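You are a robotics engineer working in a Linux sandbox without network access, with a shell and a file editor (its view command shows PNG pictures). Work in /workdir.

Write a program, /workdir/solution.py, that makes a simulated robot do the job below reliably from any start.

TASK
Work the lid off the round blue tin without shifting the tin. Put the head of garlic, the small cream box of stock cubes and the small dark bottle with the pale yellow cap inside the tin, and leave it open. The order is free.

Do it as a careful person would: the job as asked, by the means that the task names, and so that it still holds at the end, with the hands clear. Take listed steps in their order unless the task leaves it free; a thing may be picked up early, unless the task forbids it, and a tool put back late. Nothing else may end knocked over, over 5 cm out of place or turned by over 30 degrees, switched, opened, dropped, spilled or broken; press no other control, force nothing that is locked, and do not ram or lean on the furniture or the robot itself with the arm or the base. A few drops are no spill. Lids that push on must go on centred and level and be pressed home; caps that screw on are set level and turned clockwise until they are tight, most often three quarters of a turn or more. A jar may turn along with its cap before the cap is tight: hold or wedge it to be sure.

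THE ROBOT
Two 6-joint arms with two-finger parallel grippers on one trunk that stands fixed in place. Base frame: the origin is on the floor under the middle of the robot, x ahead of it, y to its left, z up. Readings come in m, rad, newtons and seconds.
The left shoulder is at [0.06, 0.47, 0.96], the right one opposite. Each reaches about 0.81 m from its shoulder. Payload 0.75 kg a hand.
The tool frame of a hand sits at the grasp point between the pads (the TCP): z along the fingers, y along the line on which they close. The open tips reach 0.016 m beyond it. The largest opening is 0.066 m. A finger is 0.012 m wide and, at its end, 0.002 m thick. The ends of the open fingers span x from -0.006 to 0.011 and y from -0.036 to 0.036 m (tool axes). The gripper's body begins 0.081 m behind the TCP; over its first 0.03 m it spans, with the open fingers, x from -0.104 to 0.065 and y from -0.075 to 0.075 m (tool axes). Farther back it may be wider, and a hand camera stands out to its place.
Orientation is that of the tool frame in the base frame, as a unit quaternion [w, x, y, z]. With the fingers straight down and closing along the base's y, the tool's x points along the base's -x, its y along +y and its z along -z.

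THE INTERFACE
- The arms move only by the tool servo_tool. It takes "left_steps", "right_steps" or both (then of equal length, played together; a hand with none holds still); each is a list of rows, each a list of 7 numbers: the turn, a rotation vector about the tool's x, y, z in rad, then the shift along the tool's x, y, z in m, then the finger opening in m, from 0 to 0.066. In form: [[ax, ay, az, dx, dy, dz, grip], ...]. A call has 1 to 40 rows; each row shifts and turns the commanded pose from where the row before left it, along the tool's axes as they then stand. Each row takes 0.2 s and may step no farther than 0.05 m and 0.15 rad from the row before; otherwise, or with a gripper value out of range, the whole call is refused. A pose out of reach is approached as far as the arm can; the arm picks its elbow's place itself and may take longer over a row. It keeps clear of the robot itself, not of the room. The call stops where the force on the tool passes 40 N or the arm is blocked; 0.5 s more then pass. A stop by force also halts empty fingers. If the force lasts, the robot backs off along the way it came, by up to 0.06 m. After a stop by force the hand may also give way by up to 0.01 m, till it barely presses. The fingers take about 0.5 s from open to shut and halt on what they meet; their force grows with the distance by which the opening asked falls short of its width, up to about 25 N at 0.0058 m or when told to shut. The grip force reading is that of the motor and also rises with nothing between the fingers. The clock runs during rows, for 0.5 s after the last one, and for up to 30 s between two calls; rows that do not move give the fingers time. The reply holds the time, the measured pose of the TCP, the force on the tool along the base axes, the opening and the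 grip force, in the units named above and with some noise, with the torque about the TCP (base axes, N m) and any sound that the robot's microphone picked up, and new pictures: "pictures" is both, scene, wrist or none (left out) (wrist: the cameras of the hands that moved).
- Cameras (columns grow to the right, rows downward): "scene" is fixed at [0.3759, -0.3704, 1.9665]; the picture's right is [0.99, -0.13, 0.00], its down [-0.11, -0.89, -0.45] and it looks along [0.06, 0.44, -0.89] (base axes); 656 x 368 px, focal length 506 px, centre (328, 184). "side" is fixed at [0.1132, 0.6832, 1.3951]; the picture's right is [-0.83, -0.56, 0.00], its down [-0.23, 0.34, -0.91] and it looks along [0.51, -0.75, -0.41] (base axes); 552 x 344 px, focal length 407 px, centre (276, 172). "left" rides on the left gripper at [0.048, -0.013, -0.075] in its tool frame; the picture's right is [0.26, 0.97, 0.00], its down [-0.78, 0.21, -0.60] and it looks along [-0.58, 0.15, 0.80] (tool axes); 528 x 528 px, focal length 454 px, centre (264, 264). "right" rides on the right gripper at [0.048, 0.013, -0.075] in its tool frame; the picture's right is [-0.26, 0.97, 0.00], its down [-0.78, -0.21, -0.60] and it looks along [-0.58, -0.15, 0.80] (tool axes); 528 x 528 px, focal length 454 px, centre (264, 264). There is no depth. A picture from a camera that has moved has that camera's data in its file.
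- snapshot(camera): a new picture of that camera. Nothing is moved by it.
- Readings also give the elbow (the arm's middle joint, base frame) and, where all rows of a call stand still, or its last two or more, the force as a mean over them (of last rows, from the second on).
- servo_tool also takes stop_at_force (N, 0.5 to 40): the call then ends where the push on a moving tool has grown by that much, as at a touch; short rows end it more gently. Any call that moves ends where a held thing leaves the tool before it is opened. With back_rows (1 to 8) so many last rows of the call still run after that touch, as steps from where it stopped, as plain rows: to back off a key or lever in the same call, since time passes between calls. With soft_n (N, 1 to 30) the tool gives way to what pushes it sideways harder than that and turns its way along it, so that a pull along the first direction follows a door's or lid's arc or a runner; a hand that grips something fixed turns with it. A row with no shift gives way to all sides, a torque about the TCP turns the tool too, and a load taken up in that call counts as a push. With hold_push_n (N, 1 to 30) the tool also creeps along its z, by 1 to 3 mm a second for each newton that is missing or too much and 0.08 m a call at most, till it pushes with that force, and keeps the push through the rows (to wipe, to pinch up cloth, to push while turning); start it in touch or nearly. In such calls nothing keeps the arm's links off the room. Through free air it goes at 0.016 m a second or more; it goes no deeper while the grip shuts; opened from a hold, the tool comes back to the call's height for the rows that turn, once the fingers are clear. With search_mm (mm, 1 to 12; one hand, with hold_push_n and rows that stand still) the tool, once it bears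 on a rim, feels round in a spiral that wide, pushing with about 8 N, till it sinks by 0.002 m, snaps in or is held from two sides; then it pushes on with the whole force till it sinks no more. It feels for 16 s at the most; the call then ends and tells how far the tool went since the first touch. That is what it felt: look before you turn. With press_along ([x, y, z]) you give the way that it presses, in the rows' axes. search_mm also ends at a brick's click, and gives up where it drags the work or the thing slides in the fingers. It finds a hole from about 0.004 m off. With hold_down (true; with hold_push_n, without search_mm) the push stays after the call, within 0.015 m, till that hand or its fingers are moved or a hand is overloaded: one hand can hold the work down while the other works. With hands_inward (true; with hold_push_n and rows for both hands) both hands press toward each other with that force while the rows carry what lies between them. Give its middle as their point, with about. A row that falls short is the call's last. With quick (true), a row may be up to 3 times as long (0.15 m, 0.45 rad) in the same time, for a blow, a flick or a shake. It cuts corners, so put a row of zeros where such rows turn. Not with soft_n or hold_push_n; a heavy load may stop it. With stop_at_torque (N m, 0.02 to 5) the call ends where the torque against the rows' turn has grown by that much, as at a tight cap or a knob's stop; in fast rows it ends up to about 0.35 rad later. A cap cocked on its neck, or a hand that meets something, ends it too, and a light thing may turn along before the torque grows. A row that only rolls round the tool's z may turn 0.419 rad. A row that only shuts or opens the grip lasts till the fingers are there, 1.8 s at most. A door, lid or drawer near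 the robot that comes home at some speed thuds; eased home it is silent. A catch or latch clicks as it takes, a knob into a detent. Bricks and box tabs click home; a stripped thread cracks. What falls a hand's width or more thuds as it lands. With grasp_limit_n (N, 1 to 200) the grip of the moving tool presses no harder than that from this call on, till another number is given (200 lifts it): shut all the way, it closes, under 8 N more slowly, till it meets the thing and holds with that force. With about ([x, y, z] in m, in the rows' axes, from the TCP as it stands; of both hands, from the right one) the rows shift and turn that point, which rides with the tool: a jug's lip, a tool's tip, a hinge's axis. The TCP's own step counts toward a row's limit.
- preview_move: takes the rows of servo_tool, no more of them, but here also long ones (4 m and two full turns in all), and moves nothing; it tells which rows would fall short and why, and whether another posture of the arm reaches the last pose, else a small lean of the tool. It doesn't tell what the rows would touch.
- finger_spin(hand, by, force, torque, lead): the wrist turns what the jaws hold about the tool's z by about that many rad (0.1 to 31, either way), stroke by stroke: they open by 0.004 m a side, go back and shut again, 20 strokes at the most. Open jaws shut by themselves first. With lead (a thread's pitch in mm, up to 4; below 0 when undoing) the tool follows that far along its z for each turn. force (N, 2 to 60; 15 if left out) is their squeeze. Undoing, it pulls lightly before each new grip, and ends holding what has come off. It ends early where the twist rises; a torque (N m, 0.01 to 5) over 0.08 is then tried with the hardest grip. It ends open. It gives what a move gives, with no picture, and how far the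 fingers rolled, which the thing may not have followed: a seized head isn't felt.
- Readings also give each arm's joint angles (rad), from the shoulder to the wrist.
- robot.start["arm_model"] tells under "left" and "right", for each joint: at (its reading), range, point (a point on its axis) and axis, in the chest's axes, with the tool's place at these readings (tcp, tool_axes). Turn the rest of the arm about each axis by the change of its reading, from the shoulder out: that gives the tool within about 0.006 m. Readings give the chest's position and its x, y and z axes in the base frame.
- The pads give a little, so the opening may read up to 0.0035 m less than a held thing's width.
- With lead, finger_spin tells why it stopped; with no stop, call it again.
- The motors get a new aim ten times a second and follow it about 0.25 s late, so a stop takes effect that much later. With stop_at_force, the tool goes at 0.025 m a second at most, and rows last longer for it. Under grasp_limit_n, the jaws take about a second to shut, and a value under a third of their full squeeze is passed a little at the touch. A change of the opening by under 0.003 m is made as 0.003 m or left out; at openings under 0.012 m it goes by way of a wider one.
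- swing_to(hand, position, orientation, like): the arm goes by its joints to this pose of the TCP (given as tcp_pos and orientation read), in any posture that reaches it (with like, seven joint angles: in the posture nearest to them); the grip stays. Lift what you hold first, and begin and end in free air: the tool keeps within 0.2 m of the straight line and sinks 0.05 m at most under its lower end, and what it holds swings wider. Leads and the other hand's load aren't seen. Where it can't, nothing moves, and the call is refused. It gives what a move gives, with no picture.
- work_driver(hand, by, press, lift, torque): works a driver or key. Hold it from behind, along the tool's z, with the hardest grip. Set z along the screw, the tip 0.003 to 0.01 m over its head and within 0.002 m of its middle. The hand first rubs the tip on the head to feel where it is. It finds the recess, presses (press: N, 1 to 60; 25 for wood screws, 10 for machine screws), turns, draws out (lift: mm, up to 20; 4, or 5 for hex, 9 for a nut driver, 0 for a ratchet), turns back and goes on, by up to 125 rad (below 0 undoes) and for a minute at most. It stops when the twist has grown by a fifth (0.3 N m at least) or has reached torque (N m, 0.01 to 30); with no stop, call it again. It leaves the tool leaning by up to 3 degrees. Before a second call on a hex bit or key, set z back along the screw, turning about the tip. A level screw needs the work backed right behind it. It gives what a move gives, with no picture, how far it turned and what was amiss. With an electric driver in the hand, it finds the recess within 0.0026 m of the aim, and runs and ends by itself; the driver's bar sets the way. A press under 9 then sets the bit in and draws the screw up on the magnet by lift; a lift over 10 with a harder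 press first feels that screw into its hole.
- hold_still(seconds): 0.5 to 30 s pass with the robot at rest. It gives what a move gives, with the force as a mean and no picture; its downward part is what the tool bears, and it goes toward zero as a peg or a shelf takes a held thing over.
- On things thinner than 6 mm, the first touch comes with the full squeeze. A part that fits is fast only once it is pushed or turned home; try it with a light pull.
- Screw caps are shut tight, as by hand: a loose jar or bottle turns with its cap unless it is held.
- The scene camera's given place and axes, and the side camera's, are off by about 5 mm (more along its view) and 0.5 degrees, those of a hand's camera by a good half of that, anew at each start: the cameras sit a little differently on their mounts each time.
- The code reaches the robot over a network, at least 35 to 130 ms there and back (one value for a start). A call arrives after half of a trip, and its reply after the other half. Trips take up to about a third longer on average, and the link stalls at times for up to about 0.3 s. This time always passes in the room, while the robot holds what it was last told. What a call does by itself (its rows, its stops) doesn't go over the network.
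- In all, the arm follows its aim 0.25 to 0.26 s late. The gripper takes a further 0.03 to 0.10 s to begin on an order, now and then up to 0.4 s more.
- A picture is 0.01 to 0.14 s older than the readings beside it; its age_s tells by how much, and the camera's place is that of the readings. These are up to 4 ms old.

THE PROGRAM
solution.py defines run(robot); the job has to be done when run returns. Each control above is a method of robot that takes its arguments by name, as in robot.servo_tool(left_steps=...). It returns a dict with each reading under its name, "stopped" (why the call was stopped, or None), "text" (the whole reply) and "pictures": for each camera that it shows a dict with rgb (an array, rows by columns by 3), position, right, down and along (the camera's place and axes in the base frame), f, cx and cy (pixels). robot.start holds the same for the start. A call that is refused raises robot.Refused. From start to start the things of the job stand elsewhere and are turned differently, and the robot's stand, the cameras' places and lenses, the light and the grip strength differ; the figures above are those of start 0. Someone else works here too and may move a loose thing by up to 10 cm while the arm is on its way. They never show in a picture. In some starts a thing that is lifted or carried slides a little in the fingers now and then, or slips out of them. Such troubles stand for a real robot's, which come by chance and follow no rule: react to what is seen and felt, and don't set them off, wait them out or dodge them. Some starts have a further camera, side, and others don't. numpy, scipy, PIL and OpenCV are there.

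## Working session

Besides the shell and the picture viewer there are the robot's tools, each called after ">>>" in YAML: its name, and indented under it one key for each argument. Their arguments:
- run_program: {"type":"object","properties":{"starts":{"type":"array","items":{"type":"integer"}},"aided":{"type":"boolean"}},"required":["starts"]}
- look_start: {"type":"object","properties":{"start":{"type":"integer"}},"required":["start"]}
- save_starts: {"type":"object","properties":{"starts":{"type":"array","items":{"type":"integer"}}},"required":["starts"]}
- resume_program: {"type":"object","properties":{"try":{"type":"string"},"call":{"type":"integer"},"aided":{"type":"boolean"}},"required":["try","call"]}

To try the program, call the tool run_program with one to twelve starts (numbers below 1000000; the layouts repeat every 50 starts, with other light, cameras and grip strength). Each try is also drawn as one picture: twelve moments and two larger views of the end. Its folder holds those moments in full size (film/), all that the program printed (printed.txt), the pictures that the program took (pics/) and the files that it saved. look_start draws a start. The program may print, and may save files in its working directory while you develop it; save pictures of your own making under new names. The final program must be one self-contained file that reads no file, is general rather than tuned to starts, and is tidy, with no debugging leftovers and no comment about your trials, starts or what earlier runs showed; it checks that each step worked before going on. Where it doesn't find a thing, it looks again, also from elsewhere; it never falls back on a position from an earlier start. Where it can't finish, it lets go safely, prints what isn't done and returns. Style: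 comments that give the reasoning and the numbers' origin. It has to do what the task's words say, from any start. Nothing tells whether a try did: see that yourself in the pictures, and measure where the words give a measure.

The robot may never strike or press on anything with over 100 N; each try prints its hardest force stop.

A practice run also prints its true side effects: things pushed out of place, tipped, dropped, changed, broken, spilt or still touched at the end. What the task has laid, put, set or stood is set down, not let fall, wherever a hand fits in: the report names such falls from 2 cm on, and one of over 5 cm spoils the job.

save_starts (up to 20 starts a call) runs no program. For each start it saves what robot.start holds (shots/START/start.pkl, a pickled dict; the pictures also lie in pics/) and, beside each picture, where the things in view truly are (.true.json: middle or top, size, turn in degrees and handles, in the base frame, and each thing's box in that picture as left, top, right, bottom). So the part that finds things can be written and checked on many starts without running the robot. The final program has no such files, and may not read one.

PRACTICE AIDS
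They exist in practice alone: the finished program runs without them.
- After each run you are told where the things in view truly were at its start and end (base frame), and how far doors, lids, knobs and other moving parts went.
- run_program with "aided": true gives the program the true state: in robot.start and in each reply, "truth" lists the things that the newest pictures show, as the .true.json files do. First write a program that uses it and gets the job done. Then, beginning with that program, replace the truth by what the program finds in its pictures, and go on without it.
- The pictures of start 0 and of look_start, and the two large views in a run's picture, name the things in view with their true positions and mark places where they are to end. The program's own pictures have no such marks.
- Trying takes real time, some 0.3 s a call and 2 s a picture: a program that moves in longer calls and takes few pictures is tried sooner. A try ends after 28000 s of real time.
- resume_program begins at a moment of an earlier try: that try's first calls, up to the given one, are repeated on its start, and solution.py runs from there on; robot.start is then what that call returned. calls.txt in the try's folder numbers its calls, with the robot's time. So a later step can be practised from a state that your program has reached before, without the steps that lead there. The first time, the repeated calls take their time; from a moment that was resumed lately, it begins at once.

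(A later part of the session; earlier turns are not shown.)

>>> run_program:
  starts: [308,305,300,253,358,355,359,356,362,352,357,364]
  aided: true

```text
start 308: the program ran to its end; ended at 84 s after 53 calls; force stops 0; side effects: none; picture: runs/030_start308/film.png
truly, at the start (base frame, m): biscuit tin middle [0.54, -0.02, 0.952], turned -90.0 degrees; bottle of vanilla essence middle [0.724, 0.185, 0.965], turned -46.0 degrees; head of garlic middle [0.517, -0.21, 0.933], turned -177.0 degrees; box of stock cubes middle [0.583, 0.179, 0.935], turned 124.0 degrees; lid middle [0.54, -0.02, 0.998], turned -90.0 degrees
truly, at the end (base frame, m): biscuit tin middle [0.54, -0.019, 0.952], turned -90.0 degrees; bottle of vanilla essence middle [0.724, 0.185, 0.965], turned -46.0 degrees; head of garlic middle [0.517, -0.21, 0.933], turned -177.0 degrees; box of stock cubes middle [0.583, 0.179, 0.935], turned 124.0 degrees; rice cooker lever middle [0.583, -0.412, 0.974], slid to -0.0 (shut 0.0, open 0.016); lid middle [0.603, 0.437, 0.93], turned -56.0 degrees
truly, parts that move: rice cooker lever slides from 0 (shut) to 16 (open) mm: -0 at the start, -0 to -0 on the way, -0 at the end; third counter drawer slides from 0 (shut) to 370 (open) mm: 0 at the start, 0 to 0 on the way, 0 at the end; second counter drawer slides from 0 (shut) to 370 (open) mm: 0 at the start, 0 to 0 on the way, 0 at the end; first counter drawer slides from 0 (shut) to 370 (open) mm: 0 at the start, 0 to 0 on the way, 0 at the end
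Not done: the box of stock cubes is not in the tin, the head of garlic is not in the tin, the small bottle is not in the tin.

start 305: the program ran to its end; ended at 80 s after 53 calls; force stops 0; side effects: none; picture: runs/030_start305/film.png
truly, at the start (base frame, m): biscuit tin middle [0.44, -0.07, 0.952], turned -90.0 degrees; bottle of vanilla essence middle [0.601, 0.017, 0.965], turned -36.0 degrees; head of garlic middle [0.342, -0.326, 0.933], turned 54.0 degrees; box of stock cubes middle [0.439, 0.135, 0.935], turned -151.0 degrees; lid middle [0.44, -0.07, 0.998], turned -90.0 degrees; rice cooker lever middle [0.483, -0.462, 0.974], slid to -0.0 (shut 0.0, open 0.016); rice cooker lid middle [0.64, -0.44, 1.135], turned -90.0 degrees
truly, at the end (base frame, m): biscuit tin middle [0.442, -0.068, 0.952], turned -90.0 degrees; bottle of vanilla essence middle [0.601, 0.017, 0.965], turned -36.0 degrees; head of garlic middle [0.342, -0.326, 0.933], turned 54.0 degrees; box of stock cubes middle [0.439, 0.135, 0.935], turned -151.0 degrees; rice cooker lever middle [0.483, -0.462, 0.974], slid to -0.0 (shut 0.0, open 0.016); lid middle [0.502, 0.395, 0.93], turned -45.0 degrees; rice cooker lid middle [0.64, -0.44, 1.135], turned -90.0 degrees; rice cooker pot middle [0.64, -0.44, 1.033], turned -90.0 degrees; rice cooker middle [0.634, -0.441, 1.005], turned -82.0 degrees
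truly, parts that move: rice cooker lever slides from 0 (shut) to 16 (open) mm: -0 at the start, -0 to -0 on the way, -0 at the end
Not done: the box of stock cubes is not in the tin, the head of garlic is not in the tin, the small bottle is not in the tin.

start 300: the program ran to its end; ended at 78 s after 51 calls; force stops 0; side effects: none; picture: runs/030_start300/film.png
truly, at the start (base frame, m): biscuit tin middle [0.49, 0.03, 0.952], turned -90.0 degrees; bottle of vanilla essence middle [0.748, 0.17, 0.965], turned 18.0 degrees; head of garlic middle [0.371, -0.126, 0.933], turned 113.0 degrees; box of stock cubes middle [0.407, 0.257, 0.935], turned -114.0 degrees; lid middle [0.49, 0.03, 0.998], turned -90.0 degrees; rice cooker lever middle [0.533, -0.362, 0.974], slid to -0.0 (shut 0.0, open 0.016); rice cooker lid middle [0.69, -0.34, 1.135], turned -90.0 degrees; rice cooker pot middle [0.69, -0.34, 1.033], turned -90.0 degrees; rice cooker middle [0.684, -0.341, 1.005], turned -82.0 degrees
truly, at the end (base frame, m): biscuit tin middle [0.491, 0.03, 0.952], turned -90.0 degrees; bottle of vanilla essence middle [0.748, 0.17, 0.965], turned 18.0 degrees; head of garlic middle [0.371, -0.126, 0.933], turned 113.0 degrees; box of stock cubes middle [0.407, 0.257, 0.935], turned -114.0 degrees; rice cooker lever middle [0.533, -0.362, 0.974], slid to -0.0 (shut 0.0, open 0.016); lid middle [0.551, 0.489, 0.93], turned -43.0 degrees
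truly, parts that move: rice cooker lever slides from 0 (shut) to 16 (open) mm: -0 at the start, -0 to -0 on the way, -0 at the end; third counter drawer slides from 0 (shut) to 370 (open) mm: 0 at the start, 0 to 0 on the way, 0 at the end; second counter drawer slides from 0 (shut) to 370 (open) mm: 0 at the start, 0 to 0 on the way, 0 at the end; first counter drawer slides from 0 (shut) to 370 (open) mm: 0 at the start, 0 to 0 on the way, 0 at the end
Not done: the box of stock cubes is not in the tin, the head of garlic is not in the tin, the small bottle is not in the tin.

start 253: the program ran to its end; ended at 82 s after 51 calls; force stops 0; side effects: none; picture: runs/030_start253/film.png
truly, at the start (base frame, m): biscuit tin middle [0.49, -0.07, 0.952], turned -90.0 degrees; bottle of vanilla essence middle [0.659, 0.102, 0.965], turned 124.0 degrees; head of garlic middle [0.371, -0.268, 0.933], turned -132.0 degrees; box of stock cubes middle [0.587, 0.183, 0.935], turned 137.0 degrees; lid middle [0.49, -0.07, 0.998], turned -90.0 degrees
truly, at the end (base frame, m): biscuit tin middle [0.49, -0.067, 0.952], turned -90.0 degrees; bottle of vanilla essence middle [0.659, 0.102, 0.965], turned 124.0 degrees; head of garlic middle [0.371, -0.268, 0.933], turned -132.0 degrees; box of stock cubes middle [0.587, 0.183, 0.935], turned 137.0 degrees; rice cooker lever middle [0.533, -0.462, 0.974], slid to -0.0 (shut 0.0, open 0.016); lid middle [0.513, 0.426, 0.93], turned -63.0 degrees; rice cooker lid middle [0.69, -0.44, 1.135], turned -90.0 degrees
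truly, parts that move: rice cooker lever slides from 0 (shut) to 16 (open) mm: -0 at the start, -0 to -0 on the way, -0 at the end; third counter drawer slides from 0 (shut) to 370 (open) mm: 0 at the start, 0 to 0 on the way, 0 at the end; second counter drawer slides from 0 (shut) to 370 (open) mm: 0 at the start, 0 to 0 on the way, 0 at the end
Not done: the box of stock cubes is not in the tin, the head of garlic is not in the tin, the small bottle is not in the tin.

start 358: the program ran to its end; ended at 78 s after 52 calls; force stops 0; side effects: none; picture: runs/030_start358/film.png
truly, at the start (base frame, m): biscuit tin middle [0.54, -0.02, 0.952], turned -90.0 degrees; bottle of vanilla essence middle [0.724, 0.185, 0.965], turned -46.0 degrees; head of garlic middle [0.517, -0.21, 0.933], turned -176.0 degrees; box of stock cubes middle [0.583, 0.179, 0.935], turned 124.0 degrees; rice cooker lever middle [0.583, -0.412, 0.974], slid to -0.0 (shut 0.0, open 0.016); lid middle [0.54, -0.02, 0.998], turned -90.0 degrees; rice cooker lid middle [0.74, -0.39, 1.135], turned -90.0 degrees
truly, at the end (base frame, m): biscuit tin middle [0.54, -0.018, 0.952], turned -90.0 degrees; bottle of vanilla essence middle [0.724, 0.185, 0.965], turned -46.0 degrees; head of garlic middle [0.517, -0.21, 0.933], turned -176.0 degrees; box of stock cubes middle [0.583, 0.179, 0.935], turned 124.0 degrees; rice cooker lever middle [0.583, -0.412, 0.974], slid to -0.0 (shut 0.0, open 0.016); lid middle [0.604, 0.436, 0.93], turned -56.0 degrees
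truly, parts that move: rice cooker lever slides from 0 (shut) to 16 (open) mm: -0 at the start, -0 to -0 on the way, -0 at the end; third counter drawer slides from 0 (shut) to 370 (open) mm: 0 at the start, 0 to 0 on the way, 0 at the end; second counter drawer slides from 0 (shut) to 370 (open) mm: 0 at the start, 0 to 0 on the way, 0 at the end; first counter drawer slides from 0 (shut) to 370 (open) mm: 0 at the start, 0 to 0 on the way, 0 at the end
Not done: the box of stock cubes is not in the tin, the head of garlic is not in the tin, the small bottle is not in the tin.

start 355: the program ran to its end; ended at 82 s after 52 calls; force stops 0; side effects: none; picture: runs/030_start355/film.png
truly, at the start (base frame, m): biscuit tin middle [0.44, -0.07, 0.952], turned -90.0 degrees; bottle of vanilla essence middle [0.601, 0.017, 0.965], turned -36.0 degrees; head of garlic middle [0.342, -0.326, 0.933], turned 54.0 degrees; box of stock cubes middle [0.439, 0.135, 0.935], turned -151.0 degrees; lid middle [0.44, -0.07, 0.998], turned -90.0 degrees; rice cooker lever middle [0.483, -0.462, 0.974], slid to -0.0 (shut 0.0, open 0.016)
truly, at the end (base frame, m): biscuit tin middle [0.443, -0.068, 0.952], turned -90.0 degrees; bottle of vanilla essence middle [0.601, 0.017, 0.965], turned -36.0 degrees; head of garlic middle [0.342, -0.326, 0.933], turned 54.0 degrees; box of stock cubes middle [0.439, 0.135, 0.935], turned -151.0 degrees; rice cooker lever middle [0.483, -0.462, 0.974], slid to -0.0 (shut 0.0, open 0.016); lid middle [0.504, 0.389, 0.93], turned -50.0 degrees; rice cooker lid middle [0.64, -0.44, 1.135], turned -90.0 degrees; rice cooker pot middle [0.64, -0.44, 1.033], turned -90.0 degrees; rice cooker middle [0.634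, -0.441, 1.005], turned -82.0 degrees
truly, parts that move: rice cooker lever slides from 0 (shut) to 16 (open) mm: -0 at the start, -0 to -0 on the way, -0 at the end; third counter drawer slides from 0 (shut) to 370 (open) mm: 0 at the start, 0 to 0 on the way, 0 at the end
Not done: the box of stock cubes is not in the tin, the head of garlic is not in the tin, the small bottle is not in the tin.

start 359: the program ran to its end; ended at 81 s after 52 calls; force stops 0; side effects: none; picture: runs/030_start359/film.png
truly, at the start (base frame, m): biscuit tin middle [0.44, -0.07, 0.952], turned -90.0 degrees; bottle of vanilla essence middle [0.646, 0.113, 0.965], turned -108.0 degrees; head of garlic middle [0.312, -0.258, 0.933], turned -65.0 degrees; box of stock cubes middle [0.432, 0.25, 0.935], turned 43.0 degrees; rice cooker lever middle [0.483, -0.462, 0.974], slid to -0.0 (shut 0.0, open 0.016); lid middle [0.44, -0.07, 0.998], turned -90.0 degrees; rice cooker lid middle [0.64, -0.44, 1.135], turned -90.0 degrees; rice cooker pot middle [0.64, -0.44, 1.033], turned -90.0 degrees; rice cooker middle [0.634, -0.441, 1.005], turned -82.0 degrees
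truly, at the end (base frame, m): biscuit tin middle [0.44, -0.069, 0.952], turned -90.0 degrees; bottle of vanilla essence middle [0.646, 0.113, 0.965], turned -108.0 degrees; head of garlic middle [0.312, -0.258, 0.933], turned -65.0 degrees; box of stock cubes middle [0.432, 0.25, 0.935], turned 43.0 degrees; rice cooker lever middle [0.483, -0.462, 0.974], slid to -0.0 (shut 0.0, open 0.016); lid middle [0.498, 0.469, 0.93], turned -46.0 degrees; rice cooker lid middle [0.64, -0.44, 1.135], turned -90.0 degrees; rice cooker pot middle [0.64, -0.44, 1.033], turned -90.0 degrees; rice cooker middle [0.634, -0.441, 1.005], turned -82.0 degrees
truly, parts that move: rice cooker lever slides from 0 (shut) to 16 (open) mm: -0 at the start, -0 to -0 on the way, -0 at the end; third counter drawer slides from 0 (shut) to 370 (open) mm: 0 at the start, 0 to 0 on the way, 0 at the end; second counter drawer slides from 0 (shut) to 370 (open) mm: 0 at the start, 0 to 0 on the way, 0 at the end; first counter drawer slides from 0 (shut) to 370 (open) mm: 0 at the start, 0 to 0 on the way, 0 at the end
Not done: the box of stock cubes is not in the tin, the head of garlic is not in the tin, the small bottle is not in the tin.

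start 356: the program ran to its end; ended at 80 s after 52 calls; force stops 0; side effects: none; picture: runs/030_start356/film.png
truly, at the start (base frame, m): biscuit tin middle [0.44, -0.07, 0.952], turned -90.0 degrees; bottle of vanilla essence middle [0.618, 0.073, 0.965], turned 58.0 degrees; head of garlic middle [0.394, -0.297, 0.933], turned 177.0 degrees; box of stock cubes middle [0.368, 0.167, 0.935], turned 32.0 degrees; lid middle [0.44, -0.07, 0.998], turned -90.0 degrees
truly, at the end (base frame, m): biscuit tin middle [0.44, -0.069, 0.952], turned -90.0 degrees; bottle of vanilla essence middle [0.618, 0.073, 0.965], turned 58.0 degrees; head of garlic middle [0.394, -0.297, 0.933], turned 177.0 degrees; box of stock cubes middle [0.368, 0.167, 0.935], turned 32.0 degrees; rice cooker lever middle [0.483, -0.462, 0.974], slid to -0.0 (shut 0.0, open 0.016); lid middle [0.502, 0.39, 0.93], turned -45.0 degrees; rice cooker lid middle [0.64, -0.44, 1.135], turned -90.0 degrees; rice cooker pot middle [0.64, -0.44, 1.033], turned -90.0 degrees; rice cooker middle [0.634, -0.441, 1.005], turned -82.0 degrees
truly, parts that move: rice cooker lever slides from 0 (shut) to 16 (open) mm: -0 at the start, -0 to -0 on the way, -0 at the end; third counter drawer slides from 0 (shut) to 370 (open) mm: 0 at the start, 0 to 0 on the way, 0 at the end
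Not done: the box of stock cubes is not in the tin, the head of garlic is not in the tin, the small bottle is not in the tin.

start 362: the program ran to its end; ended at 78 s after 52 calls; force stops 0; side effects: none; picture: runs/030_start362/film.png
truly, at the start (base frame, m): biscuit tin middle [0.49, -0.02, 0.952], turned -90.0 degrees; bottle of vanilla essence middle [0.635, 0.167, 0.965], turned -96.0 degrees; head of garlic middle [0.407, -0.273, 0.933], turned 102.0 degrees; box of stock cubes middle [0.512, 0.271, 0.935], turned -152.0 degrees; lid middle [0.49, -0.02, 0.998], turned -90.0 degrees; rice cooker lever middle [0.533, -0.412, 0.974], slid to -0.0 (shut 0.0, open 0.016)
truly, at the end (base frame, m): biscuit tin middle [0.489, -0.02, 0.952], turned -90.0 degrees; bottle of vanilla essence middle [0.635, 0.167, 0.965], turned -96.0 degrees; head of garlic middle [0.407, -0.273, 0.933], turned 102.0 degrees; box of stock cubes middle [0.512, 0.271, 0.935], turned -152.0 degrees; rice cooker lever middle [0.533, -0.412, 0.974], slid to -0.0 (shut 0.0, open 0.016); lid middle [0.546, 0.518, 0.93], turned -35.0 degrees; rice cooker lid middle [0.69, -0.39, 1.135], turned -90.0 degrees
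truly, parts that move: rice cooker lever slides from 0 (shut) to 16 (open) mm: -0 at the start, -0 to -0 on the way, -0 at the end; third counter drawer slides from 0 (shut) to 370 (open) mm: 0 at the start, 0 to 0 on the way, 0 at the end
Not done: the box of stock cubes is not in the tin, the head of garlic is not in the tin, the small bottle is not in the tin.

start 352: the program ran to its end; ended at 80 s after 50 calls; force stops 0; side effects: none; picture: runs/030_start352/film.png
truly, at the start (base frame, m): biscuit tin middle [0.44, -0.12, 0.952], turned -90.0 degrees; bottle of vanilla essence middle [0.672, 0.048, 0.965], turned -104.0 degrees; head of garlic middle [0.32, -0.269, 0.933], turned 56.0 degrees; box of stock cubes middle [0.349, 0.181, 0.935], turned -135.0 degrees; lid middle [0.44, -0.12, 0.998], turned -90.0 degrees; rice cooker lever middle [0.483, -0.512, 0.974], slid to -0.0 (shut 0.0, open 0.016)
truly, at the end (base frame, m): biscuit tin middle [0.444, -0.116, 0.952], turned -90.0 degrees; bottle of vanilla essence middle [0.672, 0.048, 0.965], turned -104.0 degrees; head of garlic middle [0.32, -0.269, 0.933], turned 56.0 degrees; box of stock cubes middle [0.349, 0.181, 0.935], turned -135.0 degrees; rice cooker lever middle [0.483, -0.512, 0.974], slid to -0.0 (shut 0.0, open 0.016); lid middle [0.498, 0.4, 0.93], turned -52.0 degrees; rice cooker lid middle [0.64, -0.49, 1.135], turned -90.0 degrees; rice cooker pot middle [0.64, -0.49, 1.033], turned -90.0 degrees; rice cooker middle [0.634, -0.491, 1.005], turned -82.0 degrees
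truly, parts that move: rice cooker lever slides from 0 (shut) to 16 (open) mm: -0 at the start, -0 to -0 on the way, -0 at the end; third counter drawer slides from 0 (shut) to 370 (open) mm: 0 at the start, 0 to 0 on the way, 0 at the end
Not done: the box of stock cubes is not in the tin, the head of garlic is not in the tin, the small bottle is not in the tin.

start 357: the program ran to its end; ended at 79 s after 52 calls; force stops 0; side effects: none; picture: runs/030_start357/film.png
truly, at the start (base frame, m): biscuit tin middle [0.44, 0.08, 0.952], turned -90.0 degrees; bottle of vanilla essence middle [0.626, 0.262, 0.965], turned -84.0 degrees; head of garlic middle [0.356, -0.215, 0.933], turned 6.0 degrees; box of stock cubes middle [0.405, 0.231, 0.935], turned 71.0 degrees; lid middle [0.44, 0.08, 0.998], turned -90.0 degrees; rice cooker lever middle [0.483, -0.312, 0.974], slid to -0.0 (shut 0.0, open 0.016); rice cooker lid middle [0.64, -0.29, 1.135], turned -90.0 degrees; rice cooker pot middle [0.64, -0.29, 1.033], turned -90.0 degrees; rice cooker middle [0.634, -0.291, 1.005], turned -82.0 degrees
truly, at the end (base frame, m): biscuit tin middle [0.44, 0.081, 0.952], turned -90.0 degrees; bottle of vanilla essence middle [0.626, 0.262, 0.965], turned -84.0 degrees; head of garlic middle [0.356, -0.215, 0.933], turned 6.0 degrees; box of stock cubes middle [0.405, 0.231, 0.935], turned 71.0 degrees; lid middle [0.502, 0.485, 0.929], turned -44.0 degrees; rice cooker lever middle [0.483, -0.312, 0.974], slid to -0.0 (shut 0.0, open 0.016); rice cooker lid middle [0.64, -0.29, 1.135], turned -90.0 degrees
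truly, parts that move: rice cooker lever slides from 0 (shut) to 16 (open) mm: -0 at the start, -0 to -0 on the way, -0 at the end; third counter drawer slides from 0 (shut) to 370 (open) mm: 0 at the start, 0 to 0 on the way, 0 at the end
Not done: the box of stock cubes is not in the tin, the head of garlic is not in the tin, the small bottle is not in the tin.

start 364: the program ran to its end; ended at 75 s after 51 calls; force stops 0; side effects: none; picture: runs/030_start364/film.png
truly, at the start (base frame, m): biscuit tin middle [0.44, -0.02, 0.952], turned -90.0 degrees; bottle of vanilla essence middle [0.667, 0.101, 0.965], turned -84.0 degrees; head of garlic middle [0.382, -0.221, 0.933], turned -27.0 degrees; box of stock cubes middle [0.498, 0.196, 0.935], turned 147.0 degrees; rice cooker lever middle [0.483, -0.412, 0.974], slid to -0.0 (shut 0.0, open 0.016); lid middle [0.44, -0.02, 0.998], turned -90.0 degrees; rice cooker lid middle [0.64, -0.39, 1.135], turned -90.0 degrees; rice cooker pot middle [0.64, -0.39, 1.033], turned -90.0 degrees; rice cooker middle [0.634, -0.391, 1.005], turned -82.0 degrees
truly, at the end (base frame, m): biscuit tin middle [0.44, -0.02, 0.952], turned -90.0 degrees; bottle of vanilla essence middle [0.667, 0.101, 0.965], turned -84.0 degrees; head of garlic middle [0.382, -0.221, 0.933], turned -27.0 degrees; box of stock cubes middle [0.498, 0.196, 0.935], turned 147.0 degrees; lid middle [0.508, 0.444, 0.93], turned -38.0 degrees; rice cooker lid middle [0.64, -0.39, 1.135], turned -90.0 degrees; rice cooker pot middle [0.64, -0.39, 1.033], turned -90.0 degrees; rice cooker middle [0.634, -0.391, 1.005], turned -82.0 degrees
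truly, parts that move: rice cooker lever slides from 0 (shut) to 16 (open) mm: -0 at the start, -0 to -0 on the way, -0 at the end; second counter drawer slides from 0 (shut) to 370 (open) mm: 0 at the start, 0 to 0 on the way, 0 at the end
Not done: the box of stock cubes is not in the tin, the head of garlic is not in the tin, the small bottle is not in the tin.
```

```bash
cd /workdir && ls && ls runs | tail -5 && cat dev/build.sh && wc -l src/*.py && grep KNOB runs/030*/dbg.txt | head -40
```

```text
dbg.txt
dev
pics
runs
shots
solution.py
src
start0
030_start357
030_start358
030_start359
030_start362
030_start364
#!/bin/bash
cd /workdir
cat src/a_head.py src/b_arm.py src/c_vision.py src/c_things.py src/d_plan.py src/e_job.py > solution.py
[ "$1" = final ] || { python dev/patch.py; cat dev/hooks.py >> solution.py; }
[ -n "$2" ] && cat dev/$2 >> solution.py
(cd /tmp && python -c "exec(open('/workdir/solution.py').read())") && wc -l solution.py
   73 src/a_head.py
  254 src/b_arm.py
  319 src/c_things.py
  288 src/c_vision.py
  181 src/d_plan.py
  530 src/e_job.py
 1645 total
runs/030_start253/dbg.txt:[46] KNOB grip lid-tcp [  0.1  -1.1 -18. ] tilt 0 w 0.0182 tin [0.49, -0.07, 0.952]
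runs/030_start253/dbg.txt:[55] KNOB carried lid-tcp [  0.4  -1.7 -21.2] tilt 1 w 0.0182 tin [0.49, -0.067, 0.952]
runs/030_start300/dbg.txt:[44] KNOB grip lid-tcp [ -0.1  -1.  -21.5] tilt 0 w 0.02 tin [0.491, 0.03, 0.952]
runs/030_start300/dbg.txt:[53] KNOB carried lid-tcp [ -0.5  -1.7 -20.1] tilt 1 w 0.02 tin [0.491, 0.03, 0.952]
runs/030_start305/dbg.txt:[45] KNOB grip lid-tcp [  1.4  -0.6 -20.2] tilt 0 w 0.0199 tin [0.442, -0.069, 0.952]
runs/030_start305/dbg.txt:[54] KNOB carried lid-tcp [  0.5  -1.3 -20.3] tilt 0 w 0.0185 tin [0.442, -0.068, 0.952]
runs/030_start308/dbg.txt:[48] KNOB grip lid-tcp [  1.4  -1.7 -20.6] tilt 0 w 0.02 tin [0.54, -0.02, 0.952]
runs/030_start308/dbg.txt:[56] KNOB carried lid-tcp [  1.5  -2.3 -22.2] tilt 4 w 0.02 tin [0.54, -0.019, 0.952]
runs/030_start352/dbg.txt:[46] KNOB grip lid-tcp [ -1.3  -0.4 -16.3] tilt 0 w 0.0184 tin [0.442, -0.119, 0.952]
runs/030_start352/dbg.txt:[54] KNOB carried lid-tcp [ -3.7  -0.8 -17.9] tilt 1 w 0.0184 tin [0.444, -0.116, 0.952]
runs/030_start355/dbg.txt:[47] KNOB grip lid-tcp [  0.5  -0.6 -19.9] tilt 0 w 0.0196 tin [0.442, -0.068, 0.952]
runs/030_start355/dbg.txt:[56] KNOB carried lid-tcp [  2.   -3.6 -19. ] tilt 1 w 0.0184 tin [0.443, -0.068, 0.952]
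runs/030_start356/dbg.txt:[46] KNOB grip lid-tcp [  2.2  -1.2 -19.8] tilt 0 w 0.02 tin [0.441, -0.07, 0.952]
runs/030_start356/dbg.txt:[54] KNOB carried lid-tcp [  1.    0.7 -20.3] tilt 1 w 0.0185 tin [0.44, -0.069, 0.952]
runs/030_start357/dbg.txt:[45] KNOB grip lid-tcp [  0.    0.  -19.3] tilt 0 w 0.0201 tin [0.44, 0.081, 0.952]
runs/030_start357/dbg.txt:[53] KNOB carried lid-tcp [ -2.4  -3.3 -19.8] tilt 1 w 0.0201 tin [0.44, 0.081, 0.952]
runs/030_start358/dbg.txt:[45] KNOB grip lid-tcp [  2.6  -1.2 -18.6] tilt 0 w 0.0199 tin [0.541, -0.019, 0.952]
runs/030_start358/dbg.txt:[53] KNOB carried lid-tcp [  3.5  -1.1 -17.7] tilt 1 w 0.0199 tin [0.54, -0.018, 0.952]
runs/030_start359/dbg.txt:[46] KNOB grip lid-tcp [ -0.8  -1.3 -19.2] tilt 0 w 0.0191 tin [0.44, -0.07, 0.952]
runs/030_start359/dbg.txt:[56] KNOB carried lid-tcp [ -4.7  -1.8 -21.1] tilt 1 w 0.0188 tin [0.44, -0.069, 0.952]
runs/030_start362/dbg.txt:[45] KNOB grip lid-tcp [ -0.2   0.2 -19.3] tilt 0 w 0.0198 tin [0.489, -0.02, 0.952]
runs/030_start362/dbg.txt:[54] KNOB carried lid-tcp [ -5.4  -2.3 -23.6] tilt 1 w 0.0196 tin [0.489, -0.02, 0.952]
runs/030_start364/dbg.txt:[44] KNOB grip lid-tcp [  0.    0.3 -21.7] tilt 0 w 0.0196 tin [0.44, -0.02, 0.952]
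runs/030_start364/dbg.txt:[53] KNOB carried lid-tcp [  4.4  -5.2 -21.4] tilt 1 w 0.0196 tin [0.44, -0.02, 0.952]
```

```bash
cd /workdir && cat src/a_head.py src/b_arm.py
```

```text
"""Open the round blue tin and put the garlic, the stock cubes and the small bottle into it."""

import itertools
from collections import Counter
from types import SimpleNamespace

import cv2
import numpy as np
from scipy.optimize import least_squares
from scipy.spatial.transform import Rotation

# Sizes in metres, measured on the counter and on the things themselves.
COUNTER = 0.91
TIN_RADIUS, RIM, TIN_FLOOR = 0.098, 0.995, 0.914
LID_RADIUS, LID_TOP, LID_SKIRT = 0.1003, 0.995, 0.014
KNOB_HEIGHT = 0.015
OPEN = 0.066
UP = np.array([0.0, 0.0, 1.0])


class Trouble(Exception):
    """A step did not work; the text says what was seen or felt."""


def turn(vector):
    """The rotation matrix of a rotation vector, or of each in an array of them."""
    vector = np.array(vector, float)
    return Rotation.from_rotvec(vector.reshape(-1, 3)).as_matrix().reshape(vector.shape + (3,))


def turn_between(a, b):
    """The rotation vector, in base axes, that takes orientation a to b."""
    return Rotation.from_matrix(b @ a.T).as_rotvec()


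def about(axis, angle):
    """Turns about a base axis (0, 1, 2 for x, y, z) by one angle or by an array of them."""
    matrix = np.zeros(np.shape(angle) + (3, 3))
    i, j = (axis + 1) % 3, (axis + 2) % 3
    matrix[..., axis, axis] = 1
    matrix[..., i, i] = matrix[..., j, j] = np.cos(angle)
    matrix[..., j, i] = np.sin(angle)
    matrix[..., i, j] = -matrix[..., j, i]
    return matrix


def tool_axes(heading, tilt, roll=0.0):
    """Fingers down but swung forward by tilt toward heading; unrolled, the camera is behind."""
    return about(2, heading) @ about(1, np.pi - tilt) @ about(2, roll)


def level(angle):
    return np.array([np.cos(angle), np.sin(angle), 0.0])


def at_height(point, z):
    return np.array([point[0], point[1], z])


def apart(a, b):
    """Distance as seen from above."""
    return np.linalg.norm(np.asarray(a)[..., :2] - np.asarray(b)[..., :2], axis=-1)


def ramp(x, low, high):
    return np.clip((x - low) / (high - low), 0.0, 1.0)


def grid(*values):
    """All combinations of the values, as one flat array for each."""
    return [v.ravel() for v in np.meshgrid(*values, indexing="ij")]


# ---------------------------------------------------------------------------------- the arms

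# Link lengths and the kink of the upper arm follow from robot.start["arm_model"].
SHOULDER = {"left": np.array([0.06, 0.47, 0.96]), "right": np.array([0.06, -0.47, 0.96])}
SIGNS = {"left": np.array([-1, 1, 1, -1, 1, -1]), "right": np.ones(6)}
UPPER_ARM, FOREARM, HAND, KINK = 0.30594, 0.3, 0.1997, 0.1974
# The wrist's joints stay about 0.1 rad inside their ranges, which leaves room for the
# calibration and for the friction lead.
WRIST_BEND, WRIST_ROLL = 2.10, 2.9
# A nearly straight wrist has to spin its two roll joints to make the smallest turn.
WRIST_STRAIGHT = 0.2
# How far the wrist may get from the shoulder, and what that adds to a plan's cost. Toward
# full stretch (0.606) the joints' friction alone reads as nearly the 40 N that stop a move.
STRETCHES = ((0.580, 0.0), (0.590, 2.0), (0.597, 5.0))


def forward(side, q):
    """The TCP's position and axes for six joint angles."""
    swing = about(2, q[0])
    fore = swing @ about(1, q[1] + q[2])
    axes = fore @ about(2, q[3]) @ about(1, q[4]) @ about(2, q[5])
    elbow = SHOULDER[side] + swing @ about(1, q[1] + KINK)[:, 2] * UPPER_ARM
    return elbow + fore[:, 2] * FOREARM + axes[:, 2] * HAND, axes


def inverse(side, pos, axes):
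    """Joint angles (elbow up) and the wrist's distance, for one pose or an array of them."""
    wrist = pos - axes[..., 2] * HAND - SHOULDER[side]
    span = np.linalg.norm(wrist, axis=-1)
    cosine = np.minimum(span, 0.602) ** 2 - UPPER_ARM ** 2 - FOREARM ** 2
    bend = np.arccos(np.clip(cosine / (2 * UPPER_ARM * FOREARM), -1, 1))
    swing = np.arctan2(wrist[..., 1], wrist[..., 0])
    lift = (np.arctan2(np.hypot(wrist[..., 0], wrist[..., 1]), wrist[..., 2])
            - np.arctan2(FOREARM * np.sin(bend), UPPER_ARM + FOREARM * np.cos(bend)))
    rest = np.swapaxes(about(2, swing) @ about(1, lift + bend), -1, -2) @ axes
    q = np.stack([swing, lift - KINK, bend + KINK,
                  np.arctan2(rest[..., 1, 2], rest[..., 0, 2]),
                  np.arccos(np.clip(rest[..., 2, 2], -1, 1)),
                  np.arctan2(rest[..., 2, 1], -rest[..., 2, 0])], axis=-1)
    return q, span


def between(a, b, step, angle, roll=0.0):
    """Poses from a (left out) to b. The wrist goes straight, so it stays within reach. Of
    the turn, roll is made about the tool's own z and the rest by the shortest way."""
    swing = turn_between(a[1], b[1] @ about(2, -roll))
    wrist_a, wrist_b = a[0] - a[1][:, 2] * HAND, b[0] - b[1][:, 2] * HAND
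    whole = np.linalg.norm(swing + roll * a[1][:, 2])
    n = int(np.ceil(max(np.linalg.norm(b[0] - a[0]) / step, whole / angle, 1e-6)))
    part = np.arange(1, n + 1) / n
    axes = turn(part[:, None] * swing) @ a[1] @ about(2, part * roll)
    return list(zip(wrist_a + part[:, None] * (wrist_b - wrist_a) + axes[..., 2] * HAND, axes))


class Reach:
    """What an arm gets at, with its wrist no farther from the shoulder than stretch."""

    def __init__(self, arm, stretch=STRETCHES[0][0]):
        self.side, self.shift, self.stretch = arm.side, arm.shift, stretch
        self.shoulder = SHOULDER[arm.side] + arm.shift

    def heading(self, point):
        d = point - self.shoulder
        return np.arctan2(d[..., 1], d[..., 0])

    def judge(self, pos, axes):
        """Whether the poses are near enough, and whether they suit the wrist."""
        q, span = inverse(self.side, pos - self.shift, axes)
        return ((span <= self.stretch) & (q[..., 4] < WRIST_BEND),
                (q[..., 4] > WRIST_STRAIGHT) & (np.abs(q[..., [3, 5]]) < WRIST_ROLL).all(axis=-1))

    def covers(self, pos, axes):
        return np.logical_and(*self.judge(pos, axes))

    def lean(self, pos, axes):
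        """Bring poses into reach by swinging the fingers away from the shoulder."""
        pos, axes = np.broadcast_arrays(np.asarray(pos)[..., None], axes)
        pos, axes = pos[..., 0], axes.copy()
        out = np.cross(pos - self.shoulder, UP)
        out /= np.linalg.norm(out, axis=-1, keepdims=True)
        flat_pos, flat_out, flat = pos.reshape(-1, 3), out.reshape(-1, 3), axes.reshape(-1, 3, 3)
        left = np.arange(len(flat))
        for _ in range(30):
            left = left[~self.judge(flat_pos[left], flat[left])[0]]
            if not len(left):
                break
            flat[left] = turn(0.03 * flat_out[left]) @ flat[left]
        return pos, axes

    def pull_in(self, pos, axes):
        """Bring poses into reach by moving them level toward the shoulder, then by leaning."""
        wrist = pos - axes[..., 2] * HAND - self.shoulder
        allowed = np.sqrt(np.maximum((self.stretch - 0.001) ** 2 - wrist[..., 2:] ** 2, 0.01))
        excess = 1 - allowed / np.linalg.norm(wrist[..., :2], axis=-1, keepdims=True)
        return self.lean(pos - np.maximum(excess, 0) * wrist * [1, 1, 0], axes)


class Arm:
    """One arm, moved and read in true coordinates.

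    Two errors lie between a command and the fingertips. Friction makes each joint stop short
    of its aim, so commands lead the wanted path by that much. And the joints are read a few
    degrees off, which calibrate() measures with the hand's camera.
    """

    def __init__(self, robot, side):
        self.robot, self.side = robot, side
        self.offset, self.shift, self.eye_error = np.zeros(6), np.zeros(3), np.zeros(3)
        self.opening, self.heard = OPEN, ""
        self.way_back = None    # for a load: the way down to where it was taken, and the opening
        self.take(robot.start)
        self.start_anew()

    def take(self, reply):
        self.joints = np.delete(reply[self.side + "_joint angles"], 2) * SIGNS[self.side]
        self.width = reply[self.side + "_width"]
        lines = reply.get("text", "").splitlines()
        self.heard += "".join(line for line in lines if line.startswith("heard"))

    def start_anew(self):
        """After a stop or a swing the robot's commanded pose is the measured one."""
        self.goal, self.aim = self.joints, forward(self.side, self.joints)
        self.way, self.trim = np.zeros(6), np.zeros(6)

    def pose(self):
        pos, axes = forward(self.side, self.joints + self.offset)
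        return pos + self.shift, axes

    def solve(self, pos, axes):
        """The joint readings at which the hand truly has this pose."""
        return inverse(self.side, pos - self.shift, axes)[0] - self.offset

    def lag(self, q, way):
        """Where the joints rest relative to their aim after moving the given ways (rad).

        Both parts were measured by moving each joint to and fro; the shoulder's grow with
        the reach, as its load does.
        """
        far = apart(forward(self.side, q)[0], SHOULDER[self.side]) - 0.36
        sag = np.array([0, 2 + 50 * far, 1 - 15 * far, 0, 2 + 15 * far, 0])
        friction = np.array([2.5, 15.5 + 21 * far, 8.5, 4, 4.5, 3])
        return (sag - way * friction) / 1000

    def rows(self, path):
        """The rows that take the hand along the path; the aim moves on with them."""
        rows = []
        for pose in path:
            q = self.solve(*pose)
            q[4] = min(q[4], WRIST_BEND + 0.07)
            # A joint that has under 3 mrad to go is led only in part, so it does not hunt.
            self.way, self.goal = np.clip(self.way + (q - self.goal) / 0.003, -1, 1), q
            pos, axes = forward(self.side, q - self.lag(q, self.way))
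            aim = pos - self.trim[:3], turn(-self.trim[3:]) @ axes
            for pos, axes in between(self.aim, aim, 0.045, 0.14):
                rows.append([*(self.aim[1].T @ turn_between(self.aim[1], axes)).tolist(),
                             *(self.aim[1].T @ (pos - self.aim[0])).tolist(), self.opening])
                self.aim = pos, axes
        return rows + [[0.0] * 6 + [self.opening]]

    def send(self, rows, **options):
        """Play the rows. False after a force stop that stretch explains; Trouble after others."""
        for k in range(0, len(rows), 40):
            reply = self.robot.servo_tool(**{self.side + "_steps": rows[k:k + 40]}, **options)
            self.take(reply)
            stop = reply["stopped"] or ("out of reach" if "out of reach" in reply["text"] else "")
            if stop:
                self.start_anew()
                if "force" in stop and inverse(self.side, *self.aim)[1] > 0.555:
                    return False
                reason = stop.split(";")[0].split("): ")[-1]
                raise Trouble(f"the {self.side} arm stopped: {reason}")
        return True

    def follow(self, poses, step=0.03):
        """Go through the poses, by at most step (m) a row."""
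        path = [self.pose()]
        for pose in poses:
            part = between(path[-1], pose, step, 0.1)
            roll = np.array([self.solve(*each)[5] for each in path[-1:] + part])
            # A jump of a whole turn means that the short way crosses the end of the roll's range.
            if np.abs(np.diff(roll)).max() > 4.5:
                part = between(path[-1], pose, step, 0.1, roll[-1] - roll[0])
            path += part
        for _ in range(4):
            self.goal = self.joints
            if self.send(self.rows(path[1:] or path)):
                return
            pos, axes = self.pose()
            off = [np.linalg.norm(p - pos) + 0.1 * np.linalg.norm(a - axes) for p, a in path]
            path = path[np.argmin(off):]
        raise Trouble(f"the {self.side} arm keeps being stopped by force")

    def creep(self, pose):
        """Take a small step on from the last command rather than from where the hand is. A joint
        that has run ahead so keeps its lead; turned round, that would stall the hand."""
        if not self.send(self.rows([pose])):
            self.follow([pose])

    def allow_for(self, pose):
        """Offset all further commands by what the hand, in free air, misses this pose by."""
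        pos, axes = self.pose()
        miss = np.r_[pos - pose[0], turn_between(pose[1], axes)]
        self.trim = np.clip(self.trim + miss, -0.02, 0.02)

    def settle(self, way, across=0.0025, up=0.003):
        """Mend the miss at the end of a way down, and say what is left of it.

        A joint that turns back has first to cross its friction, which is not known well enough
        for small steps; so the hand backs off and comes in again. Free moves end within 1 cm:
        a hand that stays higher than that rests on something and must not be pushed on.
        """
        for _ in range(2):
            miss = self.pose()[0] - way[-1][0]
            if miss[2] > 0.012 or (np.linalg.norm(miss[:2]) < across and abs(miss[2]) < up):
                break
            self.allow_for(way[-1])
            self.follow(way[-2:], 0.012)
        return self.pose()[0] - way[-1][0]

    def grip(self, opening, **options):
        self.opening = float(np.clip(opening, 0.0, OPEN))
        for _ in range(3):
            if self.send([[0.0] * 6 + [self.opening]] * 2, **options):
                break

    def holds(self):
        """The thinnest thing of the job is 2 cm across, so empty jaws shut much farther."""
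        return self.opening == 0 and self.width > 0.012

    def swing(self, pos, axes):
        """Go by the joints to a pose as it is read, and into the posture that inverse() has."""
        x, y, z, w = Rotation.from_matrix(axes).as_quat()
        like = np.insert(inverse(self.side, pos, axes)[0] * SIGNS[self.side], 2, 0.0)
        self.take(self.robot.swing_to(hand=self.side, position=pos.tolist(),
                                      orientation=[w, x, y, z], like=like.tolist()))
        self.start_anew()

    def look(self):
        """A picture from the hand, placed where the camera truly is."""
        view = View(self.robot.snapshot(camera=self.side)["pictures"][self.side])
        pos, axes = forward(self.side, self.joints)
        view.joints = self.joints
        view.mount = (view.eye - pos) @ axes, view.axes @ axes
        self.place(view)
        view.hide_fingers(self.width)
        return view

    def place(self, view):
        pos, axes = forward(self.side, view.joints + self.offset)
        view.hand = pos + self.shift, axes
        view.eye = view.hand[0] + axes @ (view.mount[0] - self.eye_error)
        view.axes = view.mount[1] @ axes.T
```

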